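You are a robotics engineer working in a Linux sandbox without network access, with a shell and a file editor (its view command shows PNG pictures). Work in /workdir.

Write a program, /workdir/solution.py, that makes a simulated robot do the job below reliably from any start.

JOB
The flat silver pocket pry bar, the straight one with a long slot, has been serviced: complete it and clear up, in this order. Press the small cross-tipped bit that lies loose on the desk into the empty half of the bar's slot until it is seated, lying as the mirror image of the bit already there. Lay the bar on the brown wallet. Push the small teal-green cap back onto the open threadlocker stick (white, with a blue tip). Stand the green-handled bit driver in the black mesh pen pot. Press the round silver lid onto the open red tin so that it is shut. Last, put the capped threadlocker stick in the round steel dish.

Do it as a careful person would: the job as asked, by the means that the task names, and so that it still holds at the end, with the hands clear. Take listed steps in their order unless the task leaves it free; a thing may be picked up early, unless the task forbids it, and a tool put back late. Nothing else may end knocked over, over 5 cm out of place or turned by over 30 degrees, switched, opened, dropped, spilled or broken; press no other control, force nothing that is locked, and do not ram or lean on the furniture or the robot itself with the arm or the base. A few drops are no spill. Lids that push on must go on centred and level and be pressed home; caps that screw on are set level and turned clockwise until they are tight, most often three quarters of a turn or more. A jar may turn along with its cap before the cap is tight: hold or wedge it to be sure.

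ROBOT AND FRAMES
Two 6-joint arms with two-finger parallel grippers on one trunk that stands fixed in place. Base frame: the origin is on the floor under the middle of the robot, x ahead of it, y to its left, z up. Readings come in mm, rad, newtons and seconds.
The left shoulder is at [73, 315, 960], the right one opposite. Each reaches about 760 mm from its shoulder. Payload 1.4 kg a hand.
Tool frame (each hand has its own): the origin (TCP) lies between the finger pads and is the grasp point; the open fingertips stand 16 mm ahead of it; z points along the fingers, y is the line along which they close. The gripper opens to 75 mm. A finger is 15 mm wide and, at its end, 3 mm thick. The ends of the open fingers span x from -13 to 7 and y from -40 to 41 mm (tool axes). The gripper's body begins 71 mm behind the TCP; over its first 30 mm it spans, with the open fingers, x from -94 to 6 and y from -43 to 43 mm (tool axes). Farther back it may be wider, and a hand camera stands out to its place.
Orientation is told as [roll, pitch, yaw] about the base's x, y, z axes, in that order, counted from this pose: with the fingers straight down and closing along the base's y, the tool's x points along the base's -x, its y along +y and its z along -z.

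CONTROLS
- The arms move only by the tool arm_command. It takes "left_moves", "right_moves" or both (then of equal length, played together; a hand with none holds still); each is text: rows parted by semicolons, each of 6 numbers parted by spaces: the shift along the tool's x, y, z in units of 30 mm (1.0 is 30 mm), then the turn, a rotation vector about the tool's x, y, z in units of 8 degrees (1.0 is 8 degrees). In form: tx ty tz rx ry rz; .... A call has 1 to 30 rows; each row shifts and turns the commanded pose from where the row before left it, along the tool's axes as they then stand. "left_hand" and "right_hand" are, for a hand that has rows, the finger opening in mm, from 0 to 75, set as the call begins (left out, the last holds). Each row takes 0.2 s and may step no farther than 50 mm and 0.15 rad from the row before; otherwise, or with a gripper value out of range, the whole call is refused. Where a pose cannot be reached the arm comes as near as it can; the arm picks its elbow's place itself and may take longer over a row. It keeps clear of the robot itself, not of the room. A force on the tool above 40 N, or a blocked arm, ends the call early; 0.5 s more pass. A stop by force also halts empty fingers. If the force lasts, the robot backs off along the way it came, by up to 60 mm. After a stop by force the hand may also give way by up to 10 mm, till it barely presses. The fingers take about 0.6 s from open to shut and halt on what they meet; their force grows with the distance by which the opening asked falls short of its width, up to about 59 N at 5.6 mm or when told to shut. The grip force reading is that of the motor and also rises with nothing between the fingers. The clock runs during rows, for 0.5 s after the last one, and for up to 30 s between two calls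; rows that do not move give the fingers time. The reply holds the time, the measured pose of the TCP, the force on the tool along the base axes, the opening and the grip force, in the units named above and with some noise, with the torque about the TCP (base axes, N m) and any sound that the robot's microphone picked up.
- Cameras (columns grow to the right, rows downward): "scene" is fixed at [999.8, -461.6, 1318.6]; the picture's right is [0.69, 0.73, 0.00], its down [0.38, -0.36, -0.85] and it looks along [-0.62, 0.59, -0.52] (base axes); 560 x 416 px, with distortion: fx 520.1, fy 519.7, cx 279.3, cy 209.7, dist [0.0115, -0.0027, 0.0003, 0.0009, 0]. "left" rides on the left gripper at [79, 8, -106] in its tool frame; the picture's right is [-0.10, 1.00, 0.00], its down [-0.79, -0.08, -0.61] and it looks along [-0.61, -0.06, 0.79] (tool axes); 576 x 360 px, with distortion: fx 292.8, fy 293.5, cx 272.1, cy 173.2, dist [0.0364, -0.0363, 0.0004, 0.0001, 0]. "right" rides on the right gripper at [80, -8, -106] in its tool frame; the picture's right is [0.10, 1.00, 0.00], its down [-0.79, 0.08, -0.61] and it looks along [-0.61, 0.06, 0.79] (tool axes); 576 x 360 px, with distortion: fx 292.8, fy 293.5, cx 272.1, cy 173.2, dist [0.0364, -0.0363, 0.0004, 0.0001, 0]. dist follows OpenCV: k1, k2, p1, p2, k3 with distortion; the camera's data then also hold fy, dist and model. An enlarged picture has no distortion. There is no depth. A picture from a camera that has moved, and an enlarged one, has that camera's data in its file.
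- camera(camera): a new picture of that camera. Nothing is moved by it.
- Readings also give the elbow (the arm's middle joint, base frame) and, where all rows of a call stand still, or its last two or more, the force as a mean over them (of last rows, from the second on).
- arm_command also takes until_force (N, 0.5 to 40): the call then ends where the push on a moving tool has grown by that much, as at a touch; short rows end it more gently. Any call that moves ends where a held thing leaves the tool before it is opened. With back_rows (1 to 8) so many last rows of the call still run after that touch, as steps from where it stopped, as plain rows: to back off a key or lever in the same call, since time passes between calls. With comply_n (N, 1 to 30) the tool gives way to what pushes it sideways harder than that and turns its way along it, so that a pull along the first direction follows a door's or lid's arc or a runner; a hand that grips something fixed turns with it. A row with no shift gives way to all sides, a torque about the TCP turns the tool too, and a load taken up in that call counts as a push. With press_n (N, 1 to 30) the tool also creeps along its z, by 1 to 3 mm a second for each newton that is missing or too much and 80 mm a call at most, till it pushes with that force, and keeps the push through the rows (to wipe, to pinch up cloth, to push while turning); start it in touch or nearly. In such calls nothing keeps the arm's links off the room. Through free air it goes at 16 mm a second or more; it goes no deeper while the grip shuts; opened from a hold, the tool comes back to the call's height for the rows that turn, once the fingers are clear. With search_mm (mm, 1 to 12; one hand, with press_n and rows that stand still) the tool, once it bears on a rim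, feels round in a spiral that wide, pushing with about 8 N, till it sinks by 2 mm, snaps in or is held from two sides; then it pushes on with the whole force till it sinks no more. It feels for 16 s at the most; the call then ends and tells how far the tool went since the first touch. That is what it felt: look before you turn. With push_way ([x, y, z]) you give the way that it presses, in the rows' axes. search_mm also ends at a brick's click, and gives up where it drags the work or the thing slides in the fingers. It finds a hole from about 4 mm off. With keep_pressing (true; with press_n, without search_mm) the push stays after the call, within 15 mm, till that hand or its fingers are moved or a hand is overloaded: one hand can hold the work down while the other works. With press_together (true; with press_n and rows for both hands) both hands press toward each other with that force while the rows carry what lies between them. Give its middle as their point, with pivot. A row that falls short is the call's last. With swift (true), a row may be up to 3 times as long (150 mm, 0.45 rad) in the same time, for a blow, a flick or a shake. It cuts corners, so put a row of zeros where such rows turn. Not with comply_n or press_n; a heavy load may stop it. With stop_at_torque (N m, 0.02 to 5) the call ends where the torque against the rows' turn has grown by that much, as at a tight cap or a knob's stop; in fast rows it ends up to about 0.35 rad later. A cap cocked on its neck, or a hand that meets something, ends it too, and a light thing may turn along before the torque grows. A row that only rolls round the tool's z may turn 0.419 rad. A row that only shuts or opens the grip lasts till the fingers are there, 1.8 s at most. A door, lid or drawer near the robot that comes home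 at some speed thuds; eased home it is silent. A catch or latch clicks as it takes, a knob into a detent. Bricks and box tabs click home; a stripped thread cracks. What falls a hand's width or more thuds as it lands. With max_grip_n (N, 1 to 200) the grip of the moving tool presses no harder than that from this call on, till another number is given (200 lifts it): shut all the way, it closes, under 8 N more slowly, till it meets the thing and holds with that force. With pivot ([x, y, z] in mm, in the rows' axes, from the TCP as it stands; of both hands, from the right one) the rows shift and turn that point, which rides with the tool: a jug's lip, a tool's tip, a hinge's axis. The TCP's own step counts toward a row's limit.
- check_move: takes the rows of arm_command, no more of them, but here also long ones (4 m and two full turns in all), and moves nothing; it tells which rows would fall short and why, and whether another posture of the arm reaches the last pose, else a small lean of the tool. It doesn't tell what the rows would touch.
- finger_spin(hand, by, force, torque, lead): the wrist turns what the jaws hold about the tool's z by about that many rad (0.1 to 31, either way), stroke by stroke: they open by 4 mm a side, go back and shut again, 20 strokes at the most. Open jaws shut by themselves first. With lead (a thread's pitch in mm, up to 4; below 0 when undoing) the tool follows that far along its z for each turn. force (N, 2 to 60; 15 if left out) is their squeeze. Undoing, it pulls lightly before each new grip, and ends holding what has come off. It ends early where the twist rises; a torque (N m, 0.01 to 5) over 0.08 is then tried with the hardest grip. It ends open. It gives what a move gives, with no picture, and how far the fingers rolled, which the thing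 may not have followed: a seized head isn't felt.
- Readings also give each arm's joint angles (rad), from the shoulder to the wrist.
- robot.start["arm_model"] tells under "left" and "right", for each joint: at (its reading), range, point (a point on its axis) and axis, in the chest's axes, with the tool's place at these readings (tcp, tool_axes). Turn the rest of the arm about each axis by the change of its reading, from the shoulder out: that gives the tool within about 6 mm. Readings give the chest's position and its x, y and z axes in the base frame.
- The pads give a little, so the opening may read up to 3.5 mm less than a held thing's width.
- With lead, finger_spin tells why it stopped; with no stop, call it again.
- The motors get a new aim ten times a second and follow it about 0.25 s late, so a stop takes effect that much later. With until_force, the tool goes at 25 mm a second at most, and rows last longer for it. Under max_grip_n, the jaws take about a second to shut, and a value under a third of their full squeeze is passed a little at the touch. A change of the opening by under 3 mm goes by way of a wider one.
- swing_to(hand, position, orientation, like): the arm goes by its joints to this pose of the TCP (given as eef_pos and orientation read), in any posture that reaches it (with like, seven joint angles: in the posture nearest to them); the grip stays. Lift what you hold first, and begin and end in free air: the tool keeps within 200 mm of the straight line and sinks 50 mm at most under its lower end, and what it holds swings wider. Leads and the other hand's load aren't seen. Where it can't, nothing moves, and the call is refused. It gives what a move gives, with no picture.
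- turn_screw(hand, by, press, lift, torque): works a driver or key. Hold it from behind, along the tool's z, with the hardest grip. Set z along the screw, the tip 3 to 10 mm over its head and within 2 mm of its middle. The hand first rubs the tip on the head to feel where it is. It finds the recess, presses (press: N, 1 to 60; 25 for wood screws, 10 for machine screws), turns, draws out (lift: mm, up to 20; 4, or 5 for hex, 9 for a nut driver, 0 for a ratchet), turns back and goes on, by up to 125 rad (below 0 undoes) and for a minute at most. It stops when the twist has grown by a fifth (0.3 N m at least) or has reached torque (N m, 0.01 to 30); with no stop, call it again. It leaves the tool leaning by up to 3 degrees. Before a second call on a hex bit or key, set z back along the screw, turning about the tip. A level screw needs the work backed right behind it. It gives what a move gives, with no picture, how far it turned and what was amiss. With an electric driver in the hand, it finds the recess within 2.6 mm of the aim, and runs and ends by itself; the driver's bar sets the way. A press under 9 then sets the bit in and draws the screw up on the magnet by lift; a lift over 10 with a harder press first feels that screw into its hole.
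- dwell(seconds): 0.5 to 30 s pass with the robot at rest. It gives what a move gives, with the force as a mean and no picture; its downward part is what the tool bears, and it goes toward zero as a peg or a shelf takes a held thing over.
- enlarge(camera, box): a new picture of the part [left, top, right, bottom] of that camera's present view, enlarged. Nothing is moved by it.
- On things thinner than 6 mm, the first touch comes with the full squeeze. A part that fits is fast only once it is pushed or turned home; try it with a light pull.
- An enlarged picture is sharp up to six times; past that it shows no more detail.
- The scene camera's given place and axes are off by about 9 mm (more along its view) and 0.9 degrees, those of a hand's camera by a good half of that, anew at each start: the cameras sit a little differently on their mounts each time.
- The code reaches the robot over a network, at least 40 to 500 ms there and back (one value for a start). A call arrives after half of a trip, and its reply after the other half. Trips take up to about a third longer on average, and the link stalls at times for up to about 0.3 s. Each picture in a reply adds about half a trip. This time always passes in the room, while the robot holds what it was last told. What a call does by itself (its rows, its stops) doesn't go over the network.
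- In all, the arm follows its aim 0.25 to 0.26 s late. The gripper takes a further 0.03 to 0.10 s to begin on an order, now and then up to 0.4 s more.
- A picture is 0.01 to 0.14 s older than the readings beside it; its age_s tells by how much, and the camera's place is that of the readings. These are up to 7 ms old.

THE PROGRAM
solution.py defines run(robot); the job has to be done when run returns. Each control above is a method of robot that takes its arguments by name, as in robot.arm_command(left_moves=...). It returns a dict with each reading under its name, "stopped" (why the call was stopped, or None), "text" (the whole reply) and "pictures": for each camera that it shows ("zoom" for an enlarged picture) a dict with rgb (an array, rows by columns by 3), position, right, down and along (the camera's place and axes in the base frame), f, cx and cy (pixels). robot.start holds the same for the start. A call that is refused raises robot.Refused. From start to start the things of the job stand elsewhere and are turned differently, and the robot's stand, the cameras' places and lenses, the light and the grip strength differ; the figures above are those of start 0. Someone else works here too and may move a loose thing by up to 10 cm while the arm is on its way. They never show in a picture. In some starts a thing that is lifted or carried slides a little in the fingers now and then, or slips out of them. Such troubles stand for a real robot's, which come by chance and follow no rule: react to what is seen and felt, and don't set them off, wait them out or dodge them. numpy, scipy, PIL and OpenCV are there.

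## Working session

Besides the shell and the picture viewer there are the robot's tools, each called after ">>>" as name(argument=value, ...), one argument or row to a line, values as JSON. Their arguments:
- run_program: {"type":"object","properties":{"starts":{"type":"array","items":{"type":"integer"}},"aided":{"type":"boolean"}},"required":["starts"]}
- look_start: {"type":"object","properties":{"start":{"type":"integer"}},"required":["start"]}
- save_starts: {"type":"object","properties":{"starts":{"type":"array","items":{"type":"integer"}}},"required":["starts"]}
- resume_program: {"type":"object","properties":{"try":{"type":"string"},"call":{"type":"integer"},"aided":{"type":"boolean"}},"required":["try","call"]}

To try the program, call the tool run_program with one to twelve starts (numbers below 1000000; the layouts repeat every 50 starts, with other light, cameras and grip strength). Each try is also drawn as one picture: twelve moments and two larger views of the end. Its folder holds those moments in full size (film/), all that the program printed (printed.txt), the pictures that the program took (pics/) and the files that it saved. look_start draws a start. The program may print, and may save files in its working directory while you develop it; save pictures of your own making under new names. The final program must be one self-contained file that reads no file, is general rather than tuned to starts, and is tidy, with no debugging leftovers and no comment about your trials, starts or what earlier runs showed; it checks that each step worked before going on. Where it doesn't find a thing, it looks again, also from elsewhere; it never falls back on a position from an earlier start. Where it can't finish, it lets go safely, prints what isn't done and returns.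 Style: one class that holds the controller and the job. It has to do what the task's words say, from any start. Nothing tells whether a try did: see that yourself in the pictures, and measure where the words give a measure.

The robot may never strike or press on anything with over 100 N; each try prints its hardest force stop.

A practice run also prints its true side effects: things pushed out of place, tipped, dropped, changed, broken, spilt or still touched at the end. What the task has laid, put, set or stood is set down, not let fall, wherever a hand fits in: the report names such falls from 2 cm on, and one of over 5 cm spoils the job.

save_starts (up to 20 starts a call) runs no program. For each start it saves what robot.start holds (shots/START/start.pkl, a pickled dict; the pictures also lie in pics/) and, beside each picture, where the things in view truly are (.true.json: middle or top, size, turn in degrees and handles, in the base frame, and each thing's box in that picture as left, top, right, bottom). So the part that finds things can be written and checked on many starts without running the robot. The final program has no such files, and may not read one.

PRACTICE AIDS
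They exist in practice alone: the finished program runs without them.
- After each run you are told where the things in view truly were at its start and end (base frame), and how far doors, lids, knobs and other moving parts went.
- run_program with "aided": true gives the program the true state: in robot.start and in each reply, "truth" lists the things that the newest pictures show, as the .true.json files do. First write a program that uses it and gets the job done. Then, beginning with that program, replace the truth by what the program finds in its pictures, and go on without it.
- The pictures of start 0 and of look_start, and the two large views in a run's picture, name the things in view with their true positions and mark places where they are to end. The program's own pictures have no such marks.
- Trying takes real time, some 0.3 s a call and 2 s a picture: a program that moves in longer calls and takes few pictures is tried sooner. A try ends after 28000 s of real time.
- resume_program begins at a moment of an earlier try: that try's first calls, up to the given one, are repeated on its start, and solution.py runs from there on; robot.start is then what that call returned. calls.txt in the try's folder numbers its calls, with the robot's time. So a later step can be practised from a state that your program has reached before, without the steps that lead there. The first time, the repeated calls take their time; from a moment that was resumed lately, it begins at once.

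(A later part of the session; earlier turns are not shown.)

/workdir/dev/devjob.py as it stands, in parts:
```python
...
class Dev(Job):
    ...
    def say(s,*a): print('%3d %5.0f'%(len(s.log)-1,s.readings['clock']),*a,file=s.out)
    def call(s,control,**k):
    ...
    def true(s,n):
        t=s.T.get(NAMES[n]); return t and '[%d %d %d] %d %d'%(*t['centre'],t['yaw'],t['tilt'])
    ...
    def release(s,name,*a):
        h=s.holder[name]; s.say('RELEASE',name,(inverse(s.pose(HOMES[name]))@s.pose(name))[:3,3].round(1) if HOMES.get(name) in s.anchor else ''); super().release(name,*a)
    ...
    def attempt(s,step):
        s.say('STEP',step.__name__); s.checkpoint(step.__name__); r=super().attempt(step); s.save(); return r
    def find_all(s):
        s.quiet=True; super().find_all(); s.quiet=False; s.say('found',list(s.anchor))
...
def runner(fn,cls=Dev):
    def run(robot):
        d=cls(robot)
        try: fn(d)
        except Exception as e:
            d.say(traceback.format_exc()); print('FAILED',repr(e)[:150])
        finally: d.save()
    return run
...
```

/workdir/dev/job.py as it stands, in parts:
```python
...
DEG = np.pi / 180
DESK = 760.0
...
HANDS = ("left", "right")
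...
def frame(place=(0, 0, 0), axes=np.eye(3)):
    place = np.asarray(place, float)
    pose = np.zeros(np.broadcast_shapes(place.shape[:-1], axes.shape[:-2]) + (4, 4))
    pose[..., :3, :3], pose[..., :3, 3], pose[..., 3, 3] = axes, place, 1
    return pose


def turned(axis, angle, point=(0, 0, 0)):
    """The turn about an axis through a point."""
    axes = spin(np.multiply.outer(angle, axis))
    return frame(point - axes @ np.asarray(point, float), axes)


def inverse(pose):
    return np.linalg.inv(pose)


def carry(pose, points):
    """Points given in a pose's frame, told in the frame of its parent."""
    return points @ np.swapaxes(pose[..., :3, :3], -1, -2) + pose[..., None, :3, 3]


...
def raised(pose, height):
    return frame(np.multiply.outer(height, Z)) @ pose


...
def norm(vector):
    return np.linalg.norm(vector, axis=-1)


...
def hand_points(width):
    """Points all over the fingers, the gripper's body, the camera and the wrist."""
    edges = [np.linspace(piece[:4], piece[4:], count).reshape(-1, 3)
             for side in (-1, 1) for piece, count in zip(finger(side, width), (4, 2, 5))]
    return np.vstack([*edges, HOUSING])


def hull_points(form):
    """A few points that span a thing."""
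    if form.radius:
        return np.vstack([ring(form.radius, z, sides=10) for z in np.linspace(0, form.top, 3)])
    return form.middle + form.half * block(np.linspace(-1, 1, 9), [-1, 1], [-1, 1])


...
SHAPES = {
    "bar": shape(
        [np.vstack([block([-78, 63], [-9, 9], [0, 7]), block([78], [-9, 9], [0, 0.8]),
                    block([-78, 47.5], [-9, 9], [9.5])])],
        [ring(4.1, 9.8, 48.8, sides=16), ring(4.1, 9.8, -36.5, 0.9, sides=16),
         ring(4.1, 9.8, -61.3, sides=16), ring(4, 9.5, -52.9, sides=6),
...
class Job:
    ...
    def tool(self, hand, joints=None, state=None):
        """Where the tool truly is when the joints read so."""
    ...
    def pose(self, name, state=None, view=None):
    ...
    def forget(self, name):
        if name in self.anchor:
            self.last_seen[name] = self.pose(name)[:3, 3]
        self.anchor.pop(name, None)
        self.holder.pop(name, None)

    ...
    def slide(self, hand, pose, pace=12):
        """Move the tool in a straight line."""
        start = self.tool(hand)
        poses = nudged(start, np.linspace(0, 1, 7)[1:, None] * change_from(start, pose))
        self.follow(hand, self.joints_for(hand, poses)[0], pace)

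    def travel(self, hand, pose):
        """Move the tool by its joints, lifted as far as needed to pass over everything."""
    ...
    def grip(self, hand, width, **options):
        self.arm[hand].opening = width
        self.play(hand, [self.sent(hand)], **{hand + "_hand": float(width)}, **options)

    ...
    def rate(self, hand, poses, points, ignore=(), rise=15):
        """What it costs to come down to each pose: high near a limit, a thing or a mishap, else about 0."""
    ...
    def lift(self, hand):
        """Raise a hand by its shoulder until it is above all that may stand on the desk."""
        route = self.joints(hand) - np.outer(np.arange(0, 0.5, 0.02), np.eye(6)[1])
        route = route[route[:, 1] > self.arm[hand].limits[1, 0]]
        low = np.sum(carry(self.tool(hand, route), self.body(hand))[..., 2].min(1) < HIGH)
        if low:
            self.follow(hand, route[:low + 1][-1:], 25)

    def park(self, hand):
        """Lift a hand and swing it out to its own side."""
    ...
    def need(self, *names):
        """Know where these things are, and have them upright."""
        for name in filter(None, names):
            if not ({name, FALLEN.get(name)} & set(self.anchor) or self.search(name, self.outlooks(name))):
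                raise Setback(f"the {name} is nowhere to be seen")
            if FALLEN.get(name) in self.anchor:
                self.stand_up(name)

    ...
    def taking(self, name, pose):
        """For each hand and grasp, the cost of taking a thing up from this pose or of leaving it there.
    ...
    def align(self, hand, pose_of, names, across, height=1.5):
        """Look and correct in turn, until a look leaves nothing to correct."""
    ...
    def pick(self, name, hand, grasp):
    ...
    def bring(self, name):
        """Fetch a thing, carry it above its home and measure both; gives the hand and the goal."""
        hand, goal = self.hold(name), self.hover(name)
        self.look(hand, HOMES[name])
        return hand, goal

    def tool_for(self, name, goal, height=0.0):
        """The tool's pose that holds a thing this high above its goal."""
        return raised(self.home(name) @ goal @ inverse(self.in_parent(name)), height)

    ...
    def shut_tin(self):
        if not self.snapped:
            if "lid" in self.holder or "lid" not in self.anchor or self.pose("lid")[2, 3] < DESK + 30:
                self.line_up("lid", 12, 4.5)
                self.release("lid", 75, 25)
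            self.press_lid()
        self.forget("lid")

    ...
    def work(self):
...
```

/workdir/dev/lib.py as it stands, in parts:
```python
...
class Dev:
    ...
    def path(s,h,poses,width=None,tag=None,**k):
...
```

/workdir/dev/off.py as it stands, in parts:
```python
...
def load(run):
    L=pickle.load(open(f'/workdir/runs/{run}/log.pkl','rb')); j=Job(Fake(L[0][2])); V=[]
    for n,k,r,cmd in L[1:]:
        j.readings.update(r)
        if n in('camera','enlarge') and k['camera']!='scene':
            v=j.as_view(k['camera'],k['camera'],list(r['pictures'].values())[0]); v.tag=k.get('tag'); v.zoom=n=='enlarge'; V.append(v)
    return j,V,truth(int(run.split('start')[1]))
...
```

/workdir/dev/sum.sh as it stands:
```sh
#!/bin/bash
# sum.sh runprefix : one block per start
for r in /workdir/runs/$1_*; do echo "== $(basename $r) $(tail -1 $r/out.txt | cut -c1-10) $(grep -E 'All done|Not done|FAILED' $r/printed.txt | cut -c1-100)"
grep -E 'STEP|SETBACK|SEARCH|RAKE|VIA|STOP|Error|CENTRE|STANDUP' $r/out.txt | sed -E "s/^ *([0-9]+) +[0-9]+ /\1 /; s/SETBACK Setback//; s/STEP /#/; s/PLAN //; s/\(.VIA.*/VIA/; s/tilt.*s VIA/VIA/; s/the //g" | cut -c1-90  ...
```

```bash
cd /workdir; cat > dev/trouble.py <<'E'
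import sys; sys.path.insert(0,'/workdir/dev')
from devjob import *
import json
def layout(d):
    c=np.array(d.T['wallet']['centre'][:2]) if 'wallet' in d.T else None
    best=None
    for k in range(40):
        try: T=json.load(open(glob.glob(f'/workdir/shots/{k}/pics/*scene*.true.json')[0]))
        except Exception: continue
        T=T if isinstance(T,list) else T.get('things',T.get('truth'))
        for t in T:
            if t['name']=='wallet':
                e=norm(np.array(t['centre'][:2])-c)
                if best is None or e<best[0]: best=e,k
    return best[1]
def topple(d,name,angle=70,flip=1):
    """take a thing with a tilted hand, turn it over and let it fall"""
    d.need(name)
    grasps,_=d.grasps(name); cost=d.taking(name,d.pose(name)); tilt=np.arccos(-grasps[:,2,2])
    P=d.pose(name); best=(np.inf,)
    for h,hand in enumerate(HANDS):
        ok=np.flatnonzero(np.isfinite(cost[h])&(tilt>30*DEG))
        for g in ok[np.argsort(cost[h][ok])][:60]:
            T=P@grasps[g]
            for sgn in (1,-1):
                T2=T@turned(Y,sgn*angle*DEG)
                pts=carry(T2@inverse(grasps[g]),hull_points(SHAPES[name]))
                T2=raised(T2,DESK+9-pts[:,2].min())
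                c=cost[h][g]+d.rate(hand,T2[None],hand_points(38),[name])[0]
                if c<best[0]: best=c,hand,grasps[g],T2
    d.say('TOPPLE',name,best[:2])
    _,hand,g,T2=best
    d.pick(name,hand,g); d.slide(hand,raised(d.tool(hand),30)); d.travel(hand,raised(T2,30)); d.slide(hand,T2)
    d.grip(hand,50); d.forget(name); d.lift(hand); d.call('camera',camera='scene'); d.say('toppled',d.true(name))
def cock(d,far,way):
    hand,goal=d.bring('lid'); goal=frame([far*np.cos(way),far*np.sin(way),0])@goal
    for height in (14,6.5): d.align(hand,lambda:d.tool_for('lid',goal,height),['lid','tin'],1.2,1.2)
    d.release('lid',75,25); d.call('camera',camera='scene'); d.say('COCKED',d.true('lid'),d.true('tin'))
def fn(d):
    k=layout(d); d.say('layout',k)
    if k not in SCEN: return d.work()
    d.find_all(); SCEN[k](d)
    for h in HANDS: d.park(h)
def A(d):
    topple(d,'cap'); d.attempt(d.cap_stick); topple(d,'capped stick'); d.attempt(d.put_stick)
def B(d):
    topple(d,'stick'); d.attempt(d.cap_stick)
def C(far,way):
    def f(d):
        def step():
            if not hasattr(d,'cocked'): d.cocked=1; cock(d,far,way)
            d.shut_tin()
        d.attempt(step)
    return f
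def BC(far,way):
    def f(d): C(far,way)(d); B(d)
    return f
def AC(far,way):
    def f(d): C(far,way)(d); A(d)
    return f
SCEN={0:AC(5,0),3:BC(5,2),5:AC(8,4),19:BC(10,1),23:AC(4,3),25:A}
run=runner(fn)
E
ls shots/0 shots/0/pics; python -c "
import json;T=json.load(open('shots/0/pics/000_scene.true.json'));print(type(T), T if not isinstance(T,list) else T[0])" | cut -c1-600
```

```text
shots/0:
pics
start.pkl

shots/0/pics:
000_left.json
000_left.png
000_left.true.json
000_right.json
000_right.png
000_right.true.json
000_scene.json
000_scene.png
000_scene.true.json
<class 'dict'> {'time_s': 0.0, 'things': [{'name': 'pocket pry bar', 'centre': [530.0, 460.0, 764.0], 'size': [156.0, 18.0, 7.0], 'yaw': -47.0, 'tilt': 0, 'foot_top_z': [760.0, 767.0], 'box': [432, 169, 456, 206]}, {'name': 'wallet', 'centre': [559.0, 301.0, 769.0], 'size': [110.0, 92.0, 18.0], 'yaw': 126.0, 'tilt': 0, 'foot_top_z': [760.0, 778.0], 'box': [386, 198, 439, 240]}, {'name': 'threadlocker stick', 'centre': [561.0, -23.0, 794.0], 'size': [20.0, 20.0, 68.0], 'yaw': -52.0, 'tilt': 0, 'foot_top_z': [760.0, 828.0], 'box': [284, 263, 298, 304]}, {'name': 'magnetic bit handle', 'centre': 
```

```bash
cd /workdir; cat > solution.py <<'E'
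import sys; sys.path.insert(0,'/workdir/dev')
from trouble import *
E
python - <<'E'
import pickle,sys,os
os.makedirs('/tmp/w',exist_ok=True); os.chdir('/tmp/w'); sys.path.insert(0,'/workdir/dev')
import trouble
for k in (0,11,16,34):
    s=pickle.load(open(f'/workdir/shots/{k}/start.pkl','rb')); print(k,'truth' in s)
import json
for k in range(40):
    T=json.load(open(f'/workdir/shots/{k}/pics/000_scene.true.json'))['things']
    if 'wallet' not in [t['name'] for t in T]: print('no wallet',k)
E
```

```text
0 False
11 False
16 False
34 False
```

>>> run_program(
  starts=[0,3,5,19,23,25,11,16,34],
  aided=true,
)

```text
start 0: the program ran to its end; ended at 1191 s after 688 calls; force stops 0; side effects: lever tin was pushed out of place; picture: runs/030_start0/film.png
truly, at the start (base frame, mm): pocket pry bar middle [530.0, 460.0, 764.0], turned -47.0 degrees; wallet middle [559.0, 301.0, 769.0], turned 126.0 degrees; threadlocker stick middle [561.0, -23.0, 794.0], turned -52.0 degrees; magnetic bit handle middle [425.0, -75.0, 771.0], turned 25.0 degrees; pen pot middle [684.0, -133.0, 809.0], turned -46.0 degrees; lever-lid tin middle [384.0, 211.0, 789.0], turned -51.0 degrees; steel parts dish middle [691.0, 145.0, 781.0], turned 147.0 degrees; vernier calliper middle [124.0, 693.0, 763.0], turned -45.0 degrees; calliper slide middle [99.0, 734.0, 764.0], slid to -0.0 (shut 0.0, open 100.0); pry bar cover plate middle [522.0, 468.0, 768.0], turned -47.0 degrees; flat bit middle [523.0, 468.0, 766.0], turned -47.0 degrees; polishing cloth middle [353.0, 892.0, 761.0]; cross bit middle [459.0, 332.0, 763.0], turned -45.0 degrees; bunch of keys middle [629.0, 615.0, 763.0], turned -15.0 degrees; kitchen scale middle [109.0, 964.0, 769.0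], turned -43.0 degrees; tin lid middle [276.0, 177.0, 764.0], turned -45.0 degrees
truly, at the end (base frame, mm): pocket pry bar middle [530.0, 460.0, 764.0], turned -47.0 degrees; wallet middle [559.0, 301.0, 769.0], turned 126.0 degrees; threadlocker stick middle [561.0, -23.0, 794.0], turned -52.0 degrees; magnetic bit handle middle [425.0, -75.0, 771.0], turned 25.0 degrees; pen pot middle [684.0, -133.0, 809.0], turned -46.0 degrees; lever-lid tin middle [332.0, 213.0, 789.0], turned -43.0 degrees; steel parts dish middle [691.0, 145.0, 781.0], turned 147.0 degrees; tin lid middle [332.0, 213.0, 817.0], turned 89.0 degrees; cross bit middle [459.0, 332.0, 763.0], turned -45.0 degrees; flat bit middle [523.0, 468.0, 766.0], turned -47.0 degrees; pry bar cover plate middle [522.0, 468.0, 768.0], turned -47.0 degrees; threadlocker cap middle [622.0, 56.0, 772.0], turned -45.0 degrees
truly, parts that move: calliper slide slides from 0 (shut) to 100 (open) mm: -0 at the start, -0 to -0 on the way, -0 at the end
the lid did not snap home
the lid did not snap home
the lid did not snap home
the lid did not snap home
the lid did not snap home
the lid did not snap home
/workdir/dev/trouble.py:19: RuntimeWarning: invalid value encountered in arccos
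  grasps,_=d.grasps(name); cost=d.taking(name,d.pose(name)); tilt=np.arccos(-grasps[:,2,2])
FAILED ValueError('not enough values to unpack (expected 4, got 1)')

start 3: the program ran to its end; ended at 427 s after 208 calls; force stops 0; side effects: none; picture: runs/030_start3/film.png
truly, at the start (base frame, mm): pocket pry bar middle [482.0, 340.0, 764.0], turned -47.0 degrees; wallet middle [536.0, 168.0, 769.0], turned -133.0 degrees; threadlocker stick middle [562.0, -121.0, 794.0], turned -33.0 degrees; magnetic bit handle middle [466.0, -68.0, 771.0], turned -24.0 degrees; pen pot middle [718.0, -148.0, 809.0], turned -175.0 degrees; lever-lid tin middle [357.0, 12.0, 789.0], turned -128.0 degrees; steel parts dish middle [664.0, 42.0, 781.0], turned 165.0 degrees; pry bar cover plate middle [473.0, 349.0, 768.0], turned -47.0 degrees; flat bit middle [474.0, 348.0, 766.0], turned -47.0 degrees; socket-end screw middle [440.0, 385.0, 767.0], turned -47.0 degrees; cross bit middle [411.0, 213.0, 763.0], turned -45.0 degrees; tip-end screw middle [515.0, 304.0, 767.0], turned -47.0 degrees; tin lid middle [346.0, 177.0, 764.0], turned -45.0 degrees; threadlocker cap middle [573.0, -63.0, 772.0], turned -45.0 degrees
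truly, at the end (base frame, mm): pocket pry bar middle [482.0, 340.0, 764.0], turned -47.0 degrees; wallet middle [536.0, 168.0, 769.0], turned -133.0 degrees; threadlocker stick middle [562.0, -121.0, 794.0], turned -33.0 degrees; magnetic bit handle middle [466.0, -68.0, 771.0], turned -24.0 degrees; pen pot middle [718.0, -148.0, 809.0], turned -175.0 degrees; lever-lid tin middle [360.0, 6.0, 789.0], turned -129.0 degrees; steel parts dish middle [664.0, 42.0, 781.0], turned 165.0 degrees; tin lid middle [360.0, 6.0, 817.0], turned -107.0 degrees; cross bit middle [411.0, 213.0, 763.0], turned -45.0 degrees; threadlocker cap middle [573.0, -63.0, 772.0], turned -45.0 degrees; flat bit middle [474.0, 348.0, 766.0], turned -47.0 degrees; pry bar cover plate middle [473.0, 349.0, 768.0], turned -47.0 degrees
truly, parts that move: calliper slide slides from 0 (shut) to 100 (open) mm: -0 at the start, -0 to -0 on the way, -0 at the end
the lid did not snap home
/workdir/dev/trouble.py:19: RuntimeWarning: invalid value encountered in arccos
  grasps,_=d.grasps(name); cost=d.taking(name,d.pose(name)); tilt=np.arccos(-grasps[:,2,2])
FAILED ValueError('not enough values to unpack (expected 4, got 1)')

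start 5: the program ran to its end; ended at 244 s after 148 calls; force stops 0; side effects: none; picture: runs/030_start5/film.png
truly, at the start (base frame, mm): pocket pry bar middle [412.0, 341.0, 764.0], turned -47.0 degrees; wallet middle [491.0, 156.0, 769.0], turned 43.0 degrees; threadlocker stick middle [431.0, -137.0, 794.0], turned -91.0 degrees; magnetic bit handle middle [370.0, -69.0, 771.0], turned 139.0 degrees; pen pot middle [606.0, -231.0, 809.0], turned -53.0 degrees; lever-lid tin middle [309.0, 84.0, 789.0], turned 139.0 degrees; steel parts dish middle [591.0, 24.0, 781.0], turned 42.0 degrees; tip-end screw middle [445.0, 305.0, 767.0], turned -47.0 degrees; pry bar cover plate middle [403.0, 350.0, 768.0], turned -47.0 degrees; flat bit middle [404.0, 349.0, 766.0], turned -47.0 degrees; notch screw middle [387.0, 368.0, 767.0], turned -47.0 degrees; socket-end screw middle [370.0, 386.0, 767.0], turned -47.0 degrees; cross bit middle [341.0, 214.0, 763.0], turned -45.0 degrees; tin lid middle [276.0, 177.0, 764.0], turned -45.0 degrees; threadlocker cap middle [503.0, -62.0, 772.0], turned -45.0 degrees; wristwatch middle [743.0, 474.0, 765.0], turned -48.0 degrees
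truly, at the end (base frame, mm): pocket pry bar middle [412.0, 341.0, 764.0], turned -47.0 degrees; wallet middle [491.0, 156.0, 769.0], turned 43.0 degrees; threadlocker stick middle [431.0, -137.0, 794.0], turned -91.0 degrees; magnetic bit handle middle [370.0, -69.0, 771.0], turned 139.0 degrees; pen pot middle [606.0, -231.0, 809.0], turned -53.0 degrees; lever-lid tin middle [310.0, 85.0, 789.0], turned 138.0 degrees; steel parts dish middle [591.0, 24.0, 781.0], turned 42.0 degrees; tin lid middle [310.0, 85.0, 817.0], turned -43.0 degrees; cross bit middle [341.0, 214.0, 763.0], turned -45.0 degrees; threadlocker cap middle [503.0, -62.0, 772.0], turned -45.0 degrees; flat bit middle [404.0, 349.0, 766.0], turned -47.0 degrees; pry bar cover plate middle [403.0, 350.0, 768.0], turned -47.0 degrees; notch screw middle [387.0, 368.0, 767.0], turned -47.0 degrees
truly, parts that move: calliper slide slides from 0 (shut) to 100 (open) mm: -0 at the start, -0 to -0 on the way, -0 at the end
/workdir/dev/trouble.py:19: RuntimeWarning: invalid value encountered in arccos
  grasps,_=d.grasps(name); cost=d.taking(name,d.pose(name)); tilt=np.arccos(-grasps[:,2,2])
FAILED ValueError('not enough values to unpack (expected 4, got 1)')

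start 19: the program ran to its end; ended at 573 s after 388 calls; force stops 0; side effects: none; picture: runs/030_start19/film.png
truly, at the start (base frame, mm): pocket pry bar middle [475.0, 263.0, 764.0], turned -47.0 degrees; wallet middle [564.0, 122.0, 769.0], turned -123.0 degrees; threadlocker stick middle [466.0, -158.0, 794.0], turned 11.0 degrees; magnetic bit handle middle [396.0, -59.0, 771.0], turned -106.0 degrees; pen pot middle [646.0, -206.0, 809.0], turned 135.0 degrees; lever-lid tin middle [284.0, 24.0, 789.0], turned -60.0 degrees; steel parts dish middle [732.0, 23.0, 781.0], turned 171.0 degrees; socket-end screw middle [434.0, 308.0, 767.0], turned -47.0 degrees; notch screw middle [451.0, 290.0, 767.0], turned -47.0 degrees; pry bar cover plate middle [467.0, 272.0, 768.0], turned -47.0 degrees; flat bit middle [468.0, 271.0, 766.0], turned -47.0 degrees; tip-end screw middle [508.0, 227.0, 767.0], turned -47.0 degrees; cross bit middle [404.0, 136.0, 763.0], turned -45.0 degrees; tin lid middle [346.0, 106.0, 764.0], turned -45.0 degrees; threadlocker cap middle [567.0, -140.0, 772.0], turned -45.0 degrees; vernier calliper middle [70.0, 497.0, 763.0], turned -45.0 degrees
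truly, at the end (base frame, mm): pocket pry bar middle [475.0, 263.0, 764.0], turned -47.0 degrees; wallet middle [564.0, 122.0, 769.0], turned -123.0 degrees; threadlocker stick middle [446.0, -131.0, 794.0], turned 45.0 degrees; magnetic bit handle middle [396.0, -59.0, 771.0], turned -106.0 degrees; pen pot middle [646.0, -206.0, 809.0], turned 135.0 degrees; lever-lid tin middle [278.0, 15.0, 789.0], turned -60.0 degrees; steel parts dish middle [732.0, 23.0, 781.0], turned 171.0 degrees; pry bar cover plate middle [467.0, 272.0, 768.0], turned -47.0 degrees; flat bit middle [468.0, 271.0, 766.0], turned -47.0 degrees; vernier calliper middle [70.0, 497.0, 763.0], turned -45.0 degrees; calliper slide middle [45.0, 539.0, 764.0], slid to -0.0 (shut 0.0, open 100.0); threadlocker cap middle [446.0, -131.0, 827.0], turned -61.0 degrees; cross bit middle [404.0, 136.0, 763.0], turned -45.0 degrees; kitchen scale middle [54.0, 769.0, 769.0], turned -43.0 degrees
truly, parts that move: calliper slide slides from 0 (shut) to 100 (open) mm: -0 at the start, -0 to -0 on the way, -0 at the end
the lid did not snap home
the lid did not snap home
/workdir/dev/trouble.py:19: RuntimeWarning: invalid value encountered in arccos
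  grasps,_=d.grasps(name); cost=d.taking(name,d.pose(name)); tilt=np.arccos(-grasps[:,2,2])

start 23: the program ran to its end; ended at 210 s after 103 calls; force stops 0; side effects: none; picture: runs/030_start23/film.png
truly, at the start (base frame, mm): pocket pry bar middle [458.0, 387.0, 764.0], turned -47.0 degrees; wallet middle [465.0, 220.0, 769.0], turned -141.0 degrees; threadlocker stick middle [460.0, 49.0, 794.0], turned -153.0 degrees; magnetic bit handle middle [533.0, -103.0, 771.0], turned -135.0 degrees; pen pot middle [607.0, -154.0, 809.0], turned -107.0 degrees; lever-lid tin middle [356.0, 93.0, 789.0], turned -30.0 degrees; steel parts dish middle [668.0, 105.0, 781.0], turned 55.0 degrees; vernier calliper middle [53.0, 621.0, 763.0], turned -45.0 degrees; pry bar cover plate middle [450.0, 396.0, 768.0], turned -47.0 degrees; flat bit middle [451.0, 396.0, 766.0], turned -47.0 degrees; calliper slide middle [28.0, 663.0, 764.0], slid to -0.0 (shut 0.0, open 100.0); polishing cloth middle [318.0, 857.0, 761.0]; bunch of keys middle [594.0, 580.0, 763.0], turned -15.0 degrees; threadlocker cap middle [550.0, -16.0, 772.0], turned -45.0 degrees; cross bit middle [387.0, 260.0, 763.0], turned -45.0 degrees; kitchen scale middle [37.0, 893.0, 769.0], turned -43.0 degrees
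truly, at the end (base frame, mm): pocket pry bar middle [458.0, 387.0, 764.0], turned -47.0 degrees; wallet middle [465.0, 220.0, 769.0], turned -141.0 degrees; threadlocker stick middle [460.0, 49.0, 794.0], turned -153.0 degrees; magnetic bit handle middle [533.0, -103.0, 771.0], turned -135.0 degrees; pen pot middle [607.0, -154.0, 809.0], turned -107.0 degrees; lever-lid tin middle [357.0, 93.0, 789.0], turned -30.0 degrees; steel parts dish middle [668.0, 105.0, 781.0], turned 55.0 degrees; tin lid middle [357.0, 93.0, 817.0], turned 94.0 degrees; cross bit middle [387.0, 260.0, 763.0], turned -45.0 degrees; threadlocker cap middle [550.0, -16.0, 772.0], turned -45.0 degrees; flat bit middle [451.0, 396.0, 766.0], turned -47.0 degrees; pry bar cover plate middle [450.0, 396.0, 768.0], turned -47.0 degrees; size eight star bit middle [781.0, 170.0, 783.0], turned 45.0 degrees
truly, parts that move: calliper slide slides from 0 (shut) to 100 (open) mm: -0 at the start, -0 to -0 on the way, -0 at the end
/workdir/dev/trouble.py:19: RuntimeWarning: invalid value encountered in arccos
  grasps,_=d.grasps(name); cost=d.taking(name,d.pose(name)); tilt=np.arccos(-grasps[:,2,2])
FAILED ValueError('not enough values to unpack (expected 4, got 1)')

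start 25: the program ran to its end; ended at 63 s after 33 calls; force stops 0; side effects: none; picture: runs/030_start25/film.png
truly, at the start (base frame, mm): pocket pry bar middle [527.0, 385.0, 764.0], turned -47.0 degrees; wallet middle [541.0, 207.0, 769.0], turned 140.0 degrees; threadlocker stick middle [512.0, 11.0, 794.0], turned 135.0 degrees; magnetic bit handle middle [447.0, -73.0, 771.0], turned -123.0 degrees; pen pot middle [554.0, -121.0, 809.0], turned 9.0 degrees; lever-lid tin middle [386.0, 51.0, 789.0], turned 112.0 degrees; steel parts dish middle [735.0, 61.0, 781.0], turned 47.0 degrees; vernier calliper middle [121.0, 619.0, 763.0], turned -45.0 degrees; calliper slide middle [96.0, 661.0, 764.0], slid to -0.0 (shut 0.0, open 100.0); polishing cloth middle [353.0, 821.0, 761.0]; pry bar cover plate middle [519.0, 394.0, 768.0], turned -47.0 degrees; flat bit middle [519.0, 393.0, 766.0], turned -47.0 degrees; bunch of keys middle [629.0, 544.0, 763.0], turned -15.0 degrees; cross bit middle [456.0, 258.0, 763.0], turned -45.0 degrees; threadlocker cap middle [619.0, -18.0, 772.0], turned -45.0 degrees; kitchen scale middle [106.0, 891.0, 769.0], turned -43.0 degrees
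truly, at the end (base frame, mm): pocket pry bar middle [527.0, 385.0, 764.0], turned -47.0 degrees; wallet middle [541.0, 207.0, 769.0], turned 140.0 degrees; threadlocker stick middle [512.0, 11.0, 794.0], turned 135.0 degrees; magnetic bit handle middle [447.0, -73.0, 771.0], turned -123.0 degrees; pen pot middle [554.0, -121.0, 809.0], turned 9.0 degrees; lever-lid tin middle [386.0, 51.0, 789.0], turned 112.0 degrees; steel parts dish middle [735.0, 61.0, 781.0], turned 47.0 degrees; cross bit middle [456.0, 258.0, 763.0], turned -45.0 degrees; pry bar cover plate middle [519.0, 394.0, 768.0], turned -47.0 degrees; flat bit middle [519.0, 393.0, 766.0], turned -47.0 degrees; tin lid middle [276.0, 106.0, 764.0], turned -45.0 degrees; threadlocker cap middle [619.0, -18.0, 772.0], turned -45.0 degrees; wristwatch middle [743.0, 403.0, 765.0], turned -48.0 degrees; bunch of keys middle [629.0, 544.0, 763.0], turned -15.0 degrees; size eight star bit middle [816.0, 134.0, 783.0], turned 45.0 degrees; two millimetre hex bit middle [834.0, 153.0, 783.0], turned 45.0 degrees
truly, parts that move: calliper slide slides from 0 (shut) to 100 (open) mm: -0 at the start, -0 to -0 on the way, -0 at the end
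/workdir/dev/trouble.py:19: RuntimeWarning: invalid value encountered in arccos
  grasps,_=d.grasps(name); cost=d.taking(name,d.pose(name)); tilt=np.arccos(-grasps[:,2,2])
FAILED ValueError('not enough values to unpack (expected 4, got 1)')

start 11: the program ran to its end; ended at 424 s after 307 calls; force stops 0; side effects: none; picture: runs/030_start11/film.png
truly, at the start (base frame, mm): pocket pry bar middle [453.0, 383.0, 764.0], turned -47.0 degrees; wallet middle [618.0, 293.0, 769.0], turned 18.0 degrees; threadlocker stick middle [540.0, -114.0, 794.0], turned -152.0 degrees; magnetic bit handle middle [338.0, -49.0, 771.0], turned 136.0 degrees; pen pot middle [578.0, -220.0, 809.0], turned 80.0 degrees; lever-lid tin middle [401.0, 28.0, 789.0], turned 57.0 degrees; steel parts dish middle [670.0, 42.0, 781.0], turned 145.0 degrees; cross bit middle [383.0, 255.0, 763.0], turned -45.0 degrees; tip-end screw middle [486.0, 347.0, 767.0], turned -47.0 degrees; pry bar cover plate middle [445.0, 391.0, 768.0], turned -47.0 degrees; flat bit middle [446.0, 391.0, 766.0], turned -47.0 degrees; notch screw middle [429.0, 410.0, 767.0], turned -47.0 degrees; socket-end screw middle [412.0, 427.0, 767.0], turned -47.0 degrees; tin lid middle [240.0, 141.0, 764.0], turned -45.0 degrees; threadlocker cap middle [545.0, -21.0, 772.0], turned -45.0 degrees; bunch of keys middle [594.0, 580.0, 763.0], turned -15.0 degrees
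truly, at the end (base frame, mm): pocket pry bar middle [616.0, 293.0, 782.0], turned 2.0 degrees; wallet middle [618.0, 293.0, 769.0], turned 18.0 degrees; threadlocker stick middle [671.0, 41.0, 808.0], turned -171.0 degrees; magnetic bit handle middle [577.0, -222.0, 825.0], turned -90.0 degrees; pen pot middle [578.0, -220.0, 809.0], turned 80.0 degrees; lever-lid tin middle [401.0, 28.0, 789.0], turned 57.0 degrees; steel parts dish middle [670.0, 42.0, 781.0], turned 146.0 degrees; bunch of keys middle [594.0, 580.0, 763.0], turned -15.0 degrees; pry bar cover plate middle [604.0, 293.0, 786.0], turned 2.0 degrees; flat bit middle [605.0, 293.0, 784.0], turned 2.0 degrees; vernier calliper middle [48.0, 616.0, 763.0], turned -45.0 degrees; coin middle [651.0, 658.0, 761.0], turned -45.0 degrees; cross bit middle [638.0, 294.0, 784.0], turned 2.0 degrees; coin middle [672.0, 622.0, 761.0], turned -45.0 degrees; calliper slide middle [23.0, 658.0, 764.0], slid to -0.0 (shut 0.0, open 100.0); polishing cloth middle [318.0, 857.0, 761.0]
truly, parts that move: calliper slide slides from 0 (shut) to 100 (open) mm: -0 at the start, -0 to -0 on the way, -0 at the end
the right arm was stopped: stopped in row 8 (right hand): the held thing left the tool; the commanded pose is now the measured one
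All done.

start 16: the program ran to its end; ended at 521 s after 269 calls; force stops 0; side effects: none; picture: runs/030_start16/film.png
truly, at the start (base frame, mm): pocket pry bar middle [502.0, 361.0, 764.0], turned -47.0 degrees; wallet middle [671.0, 302.0, 769.0], turned 16.0 degrees; threadlocker stick middle [452.0, -39.0, 794.0], turned -162.0 degrees; magnetic bit handle middle [495.0, -137.0, 771.0], turned -116.0 degrees; pen pot middle [585.0, -197.0, 809.0], turned 81.0 degrees; lever-lid tin middle [480.0, 49.0, 789.0], turned -172.0 degrees; steel parts dish middle [699.0, 59.0, 781.0], turned -130.0 degrees; vernier calliper middle [97.0, 594.0, 763.0], turned -45.0 degrees; calliper slide middle [72.0, 636.0, 764.0], slid to -0.0 (shut 0.0, open 100.0); polishing cloth middle [353.0, 821.0, 761.0]; pry bar cover plate middle [494.0, 369.0, 768.0], turned -47.0 degrees; flat bit middle [495.0, 369.0, 766.0], turned -47.0 degrees; threadlocker cap middle [594.0, -42.0, 772.0], turned -45.0 degrees; bunch of keys middle [629.0, 544.0, 763.0], turned -15.0 degrees; kitchen scale middle [81.0, 866.0, 769.0], turned -43.0 degrees; cross bit middle [431.0, 233.0, 763.0], turned -45.0 degrees
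truly, at the end (base frame, mm): pocket pry bar middle [673.0, 303.0, 782.0], turned 1.0 degrees; wallet middle [671.0, 302.0, 769.0], turned 16.0 degrees; threadlocker stick middle [451.0, -39.0, 794.0], turned -162.0 degrees; magnetic bit handle middle [542.0, -50.0, 771.0], turned -116.0 degrees; pen pot middle [585.0, -197.0, 809.0], turned 81.0 degrees; lever-lid tin middle [480.0, 49.0, 789.0], turned -172.0 degrees; steel parts dish middle [699.0, 59.0, 781.0], turned -130.0 degrees; vernier calliper middle [97.0, 594.0, 763.0], turned -45.0 degrees; bunch of keys middle [629.0, 544.0, 763.0], turned -15.0 degrees; calliper slide middle [72.0, 636.0, 764.0], slid to -0.0 (shut 0.0, open 100.0); polishing cloth middle [353.0, 821.0, 761.0]; coin middle [686.0, 622.0, 761.0], turned -45.0 degrees; pry bar cover plate middle [661.0, 302.0, 786.0], turned 1.0 degrees; flat bit middle [662.0, 302.0, 784.0], turned 1.0 degrees; coin middle [707.0, 587.0, 761.0], turned -45.0 degrees; cross bit middle [695.0, 303.0, 783.0], turned 1.0 degrees
truly, parts that move: calliper slide slides from 0 (shut) to 100 (open) mm: -0 at the start, -0 to -0 on the way, -0 at the end
the driver is not where it was
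the driver is not where it was
the driver is not where it was
the driver is not where it was
the driver is not where it was
the driver is not where it was
the driver is not where it was
the driver is not where it was
Not done: stand the driver in the pot; shut the tin; put the stick in the dish

start 34: the program ran to its end; ended at 1401 s after 830 calls; force stops 0; side effects: none; picture: runs/030_start34/film.png
truly, at the start (base frame, mm): pocket pry bar middle [595.0, 383.0, 764.0], turned -47.0 degrees; wallet middle [612.0, 218.0, 769.0], turned -38.0 degrees; threadlocker stick middle [598.0, -70.0, 794.0], turned -11.0 degrees; magnetic bit handle middle [525.0, -71.0, 771.0], turned -38.0 degrees; pen pot middle [715.0, -173.0, 809.0], turned 69.0 degrees; lever-lid tin middle [508.0, 78.0, 789.0], turned -29.0 degrees; steel parts dish middle [742.0, 120.0, 781.0], turned -45.0 degrees; vernier calliper middle [189.0, 615.0, 763.0], turned -45.0 degrees; calliper slide middle [164.0, 657.0, 764.0], slid to -0.0 (shut 0.0, open 100.0); polishing cloth middle [424.0, 821.0, 761.0]; pry bar cover plate middle [587.0, 391.0, 768.0], turned -47.0 degrees; kitchen scale middle [173.0, 887.0, 769.0], turned -43.0 degrees; cross bit middle [523.0, 255.0, 763.0], turned -45.0 degrees; bunch of keys middle [700.0, 544.0, 763.0], turned -15.0 degrees; threadlocker cap middle [686.0, -21.0, 772.0], turned -45.0 degrees; tin lid middle [346.0, 106.0, 764.0], turned -45.0 degrees
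truly, at the end (base frame, mm): pocket pry bar middle [553.0, 323.0, 764.0], turned -37.0 degrees; wallet middle [610.0, 213.0, 769.0], turned -35.0 degrees; threadlocker stick middle [598.0, -70.0, 794.0], turned -11.0 degrees; magnetic bit handle middle [525.0, -71.0, 771.0], turned -38.0 degrees; pen pot middle [715.0, -173.0, 809.0], turned 69.0 degrees; lever-lid tin middle [508.0, 78.0, 789.0], turned -29.0 degrees; steel parts dish middle [742.0, 120.0, 781.0], turned -45.0 degrees; vernier calliper middle [189.0, 615.0, 763.0], turned -45.0 degrees; pry bar cover plate middle [543.0, 331.0, 768.0], turned -37.0 degrees; calliper slide middle [164.0, 657.0, 764.0], slid to -0.0 (shut 0.0, open 100.0); flat bit middle [544.0, 330.0, 766.0], turned -37.0 degrees; cross bit middle [573.0, 308.0, 767.0], turned -36.0 degrees; polishing cloth middle [424.0, 821.0, 761.0]; bunch of keys middle [700.0, 544.0, 763.0], turned -15.0 degrees; tin lid middle [346.0, 106.0, 764.0], turned -45.0 degrees
truly, parts that move: calliper slide slides from 0 (shut) to 100 (open) mm: -0 at the start, -0 to -0 on the way, -0 at the end
the bit did not snap home
the bit is not where it was
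no hand can take the bit where it belongs
the bit is nowhere to be seen
the bit is nowhere to be seen
the bit is nowhere to be seen
the bit is nowhere to be seen
the bit is nowhere to be seen
Not done: press the bit into the bar; lay the bar on the wallet; cap the stick; stand the driver in the pot; shut the tin; put the stick in the dish
```

```bash
cd /workdir; sed -i 's/runs\/$1_\*/runs\/$1_*/' dev/sum.sh; dev/sum.sh 030 | cut -c1-1500
```

```text
== 030_start0  FAILED ValueError('not enough values to unpack (expected 4, got 1)')
33 #step;69 CENTRE [ 4.85 -0.09 54.27];83 CENTRE [ 2.37 -0.46 54.6 ];97 CENTRE [ 2.65 -0.49 54.38];111 CENTRE [ 2.76 -0.58 54.26];123 CENTRE [ 2.39 -0.31 54.24];135 CENTRE [ 2.6  -0.51 54.22];144 ('lid did not snap home');150 CENTRE [ 2.56  0.19 54.17];164 CENTRE [ 3.07  0.54 54.4 ];178 CENTRE [ 2.88  0.35 54.44];191 CENTRE [ 3.19  0.41 54.44];204 CENTRE [ 2.24  0.15 54.21];216 CENTRE [ 2.47  0.31 54.39];226 ('lid did not snap home');232 CENTRE [ 3.1  -0.01 54.68];245 CENTRE [ 2.2  -0.29 54.75];257 CENTRE [ 3.39 -0.1  54.26];271 CENTRE [ 3.61  0.02 54.4 ];284 CENTRE [ 2.18  0.28 54.96];298 CENTRE [ 2.69 -0.28 54.47];307 ('lid did not snap home');334 CENTRE [ 1.82 -0.   54.91];369 CENTRE [ 1.64 -0.09 54.56];384 CENTRE [ 3.45 -0.24 54.54];398 CENTRE [ 2.42  0.31 54.55];409 ('lid did not snap home');415 CENTRE [ 2.71 -0.09 54.6 ];429 CENTRE [ 2.6   0.37 54.55];442 CENTRE [ 2.44 -0.08 54.76];456 CENTRE [ 2.66 -0.33 54.45];470 CENTRE [ 2.41 -0.34 54.45];484 CENTRE [ 3.27  0.05 54.68];495 ('lid did not snap home');501 CENTRE [ 3.    0.03 54.55];515 CENTRE [ 2.27  0.05 54.62];536 CENTRE [ 1.82  0.59 54.54];550 CENTRE [ 1.92  0.19 54.86];563 CENTRE [ 2.22 -0.04 54.62];594 ('lid did not snap home');600 CENTRE [ 2.2  -0.04 54.79];614 CENTRE [ 3.29 -0.27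 54.43];629 CENTRE [ 3.22 -0.05 54.48];642 CENTRE [ 3.2  -0.16 54.51];658 CENTRE [ 1.64 -2.65 54.64];ValueError: not enough values to unpack (expected 4, got 1);
== 030_start11 306   424  All done.
33 #seat_bit;79 #lay_bar;101 #cap_stick;156 #stand_driver;187 #shut_tin;206 STOP clock: 280.4;207 ('right arm was stopped: stopped in row 8 (right hand): held thing left tool; commande;209 SEARCH lid ;276 #put_stick;
== 030_start16 266   511  Not done: stand the driver in the pot; shut the tin; put the stick in the dish
33 #seat_bit;84 #lay_bar;111 #cap_stick;164 #stand_driver;169 ('driver is not where it was');171 SEARCH driver ;177 driver right VIA;181 ('driver is not where it was');183 SEARCH driver ;190 driver right VIA;195 ('driver is not where it was');197 SEARCH driver ;205 driver right VIA;210 ('driver is not where it was');212 SEARCH driver ;219 driver right VIA;224 ('driver is not where it was');226 SEARCH driver ;233 driver right VIA;238 ('driver is not where it was');240 SEARCH driver ;247 driver right VIA;252 ('driver is not where it was');254 SEARCH driver ;261 driver right VIA;266 ('driver is not where it was');
== 030_start19 383   564  
35 #step;71 CENTRE [ 5.16  6.89 54.68];84 CENTRE [ 2.91  1.6  54.58];121 CENTRE [ 1.8   0.75 54.63];134 CENTRE [ 1.82  1.02 54.66];148 CENTRE [ 1.44  1.41 54.48];161 ('lid did not snap home');168 CENTRE [ 1.66  1.75 54.24];180 CENTRE [ 1.83  2.59 54.44];193 CENTRE [ 1.5   2.24 54.43];206 CENTRE [ 1.23  1.81 54.5 ];244 CENTRE [ 0.19  3.06 54.52];257 ('lid did not snap home');298 #cap_stick;298 SEARCH stick ;304 STANDUP stick;
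== 030_start23  FAILED ValueError('not enough values to unpack (expected 4, got 1)')
33 #step;63 CENTRE [-4.45 -1.05 54.48];76 CENTRE [-2.34  1.71 54.62];ValueError: not enough values to unpack (expected 4, got 1);
== 030_start25  FAILED ValueError('not enough values to unpack (expected 4, got 1)')
ValueError: not enough values to unpack (expected 4, got 1);
== 030_start3  FAILED ValueError('not enough values to unpack (expected 4, got 1)')
33 #step;69 CENTRE [-3.68  4.7  54.48];82 CENTRE [-1.23  2.3  54.44];95 CENTRE [-1.77  2.01 54.51];110 CENTRE [-1.35  1.24 54.49];126 CENTRE [-1.37  2.14 54.23];139 CENTRE [-1.34  1.66 54.6 ];151 ('lid did not snap home');158 CENTRE [-2.69  3.12 54.33];174 CENTRE [-1.48  1.3  54.5 ];ValueError: not enough values to unpack (expected 4, got 1);
== 030_start34 828  1394  Not done: press the bit into the bar; lay the bar on the wallet; cap the stick; stand the driver in 
41 #seat_bit;41 SEARCH bit ;191 ('bit did not snap home');193 RAKE bit [614 348 767] -51 30;208 ('bit is not where it was');210 SEARCH bit ;313 RAKE bit [573 308 767] -36 30;313 ('no hand can take bit where it belongs');314 SEARCH bit ;403 ('bit is nowhere to be seen');404 SEARCH bit ;510 ('bit is nowhere to be seen');511 SEARCH bit ;613 ('bit is nowhere to be seen');614 SEARCH bit ;717 ('bit is nowhere to be seen');718 SEARCH bit ;828 ('bit is nowhere to be seen');
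== 030_start5  FAILED ValueError('not enough values to unpack (expected 4, got 1)')
35 #step;70 CENTRE [-4.31 -3.55 54.58];85 CENTRE [-1.51 -1.95 54.51];102 CENTRE [ 0.51 -1.8  54.69];118 CENTRE [-0.37 -1.83 54.49];ValueError: not enough values to unpack (expected 4, got 1);
```

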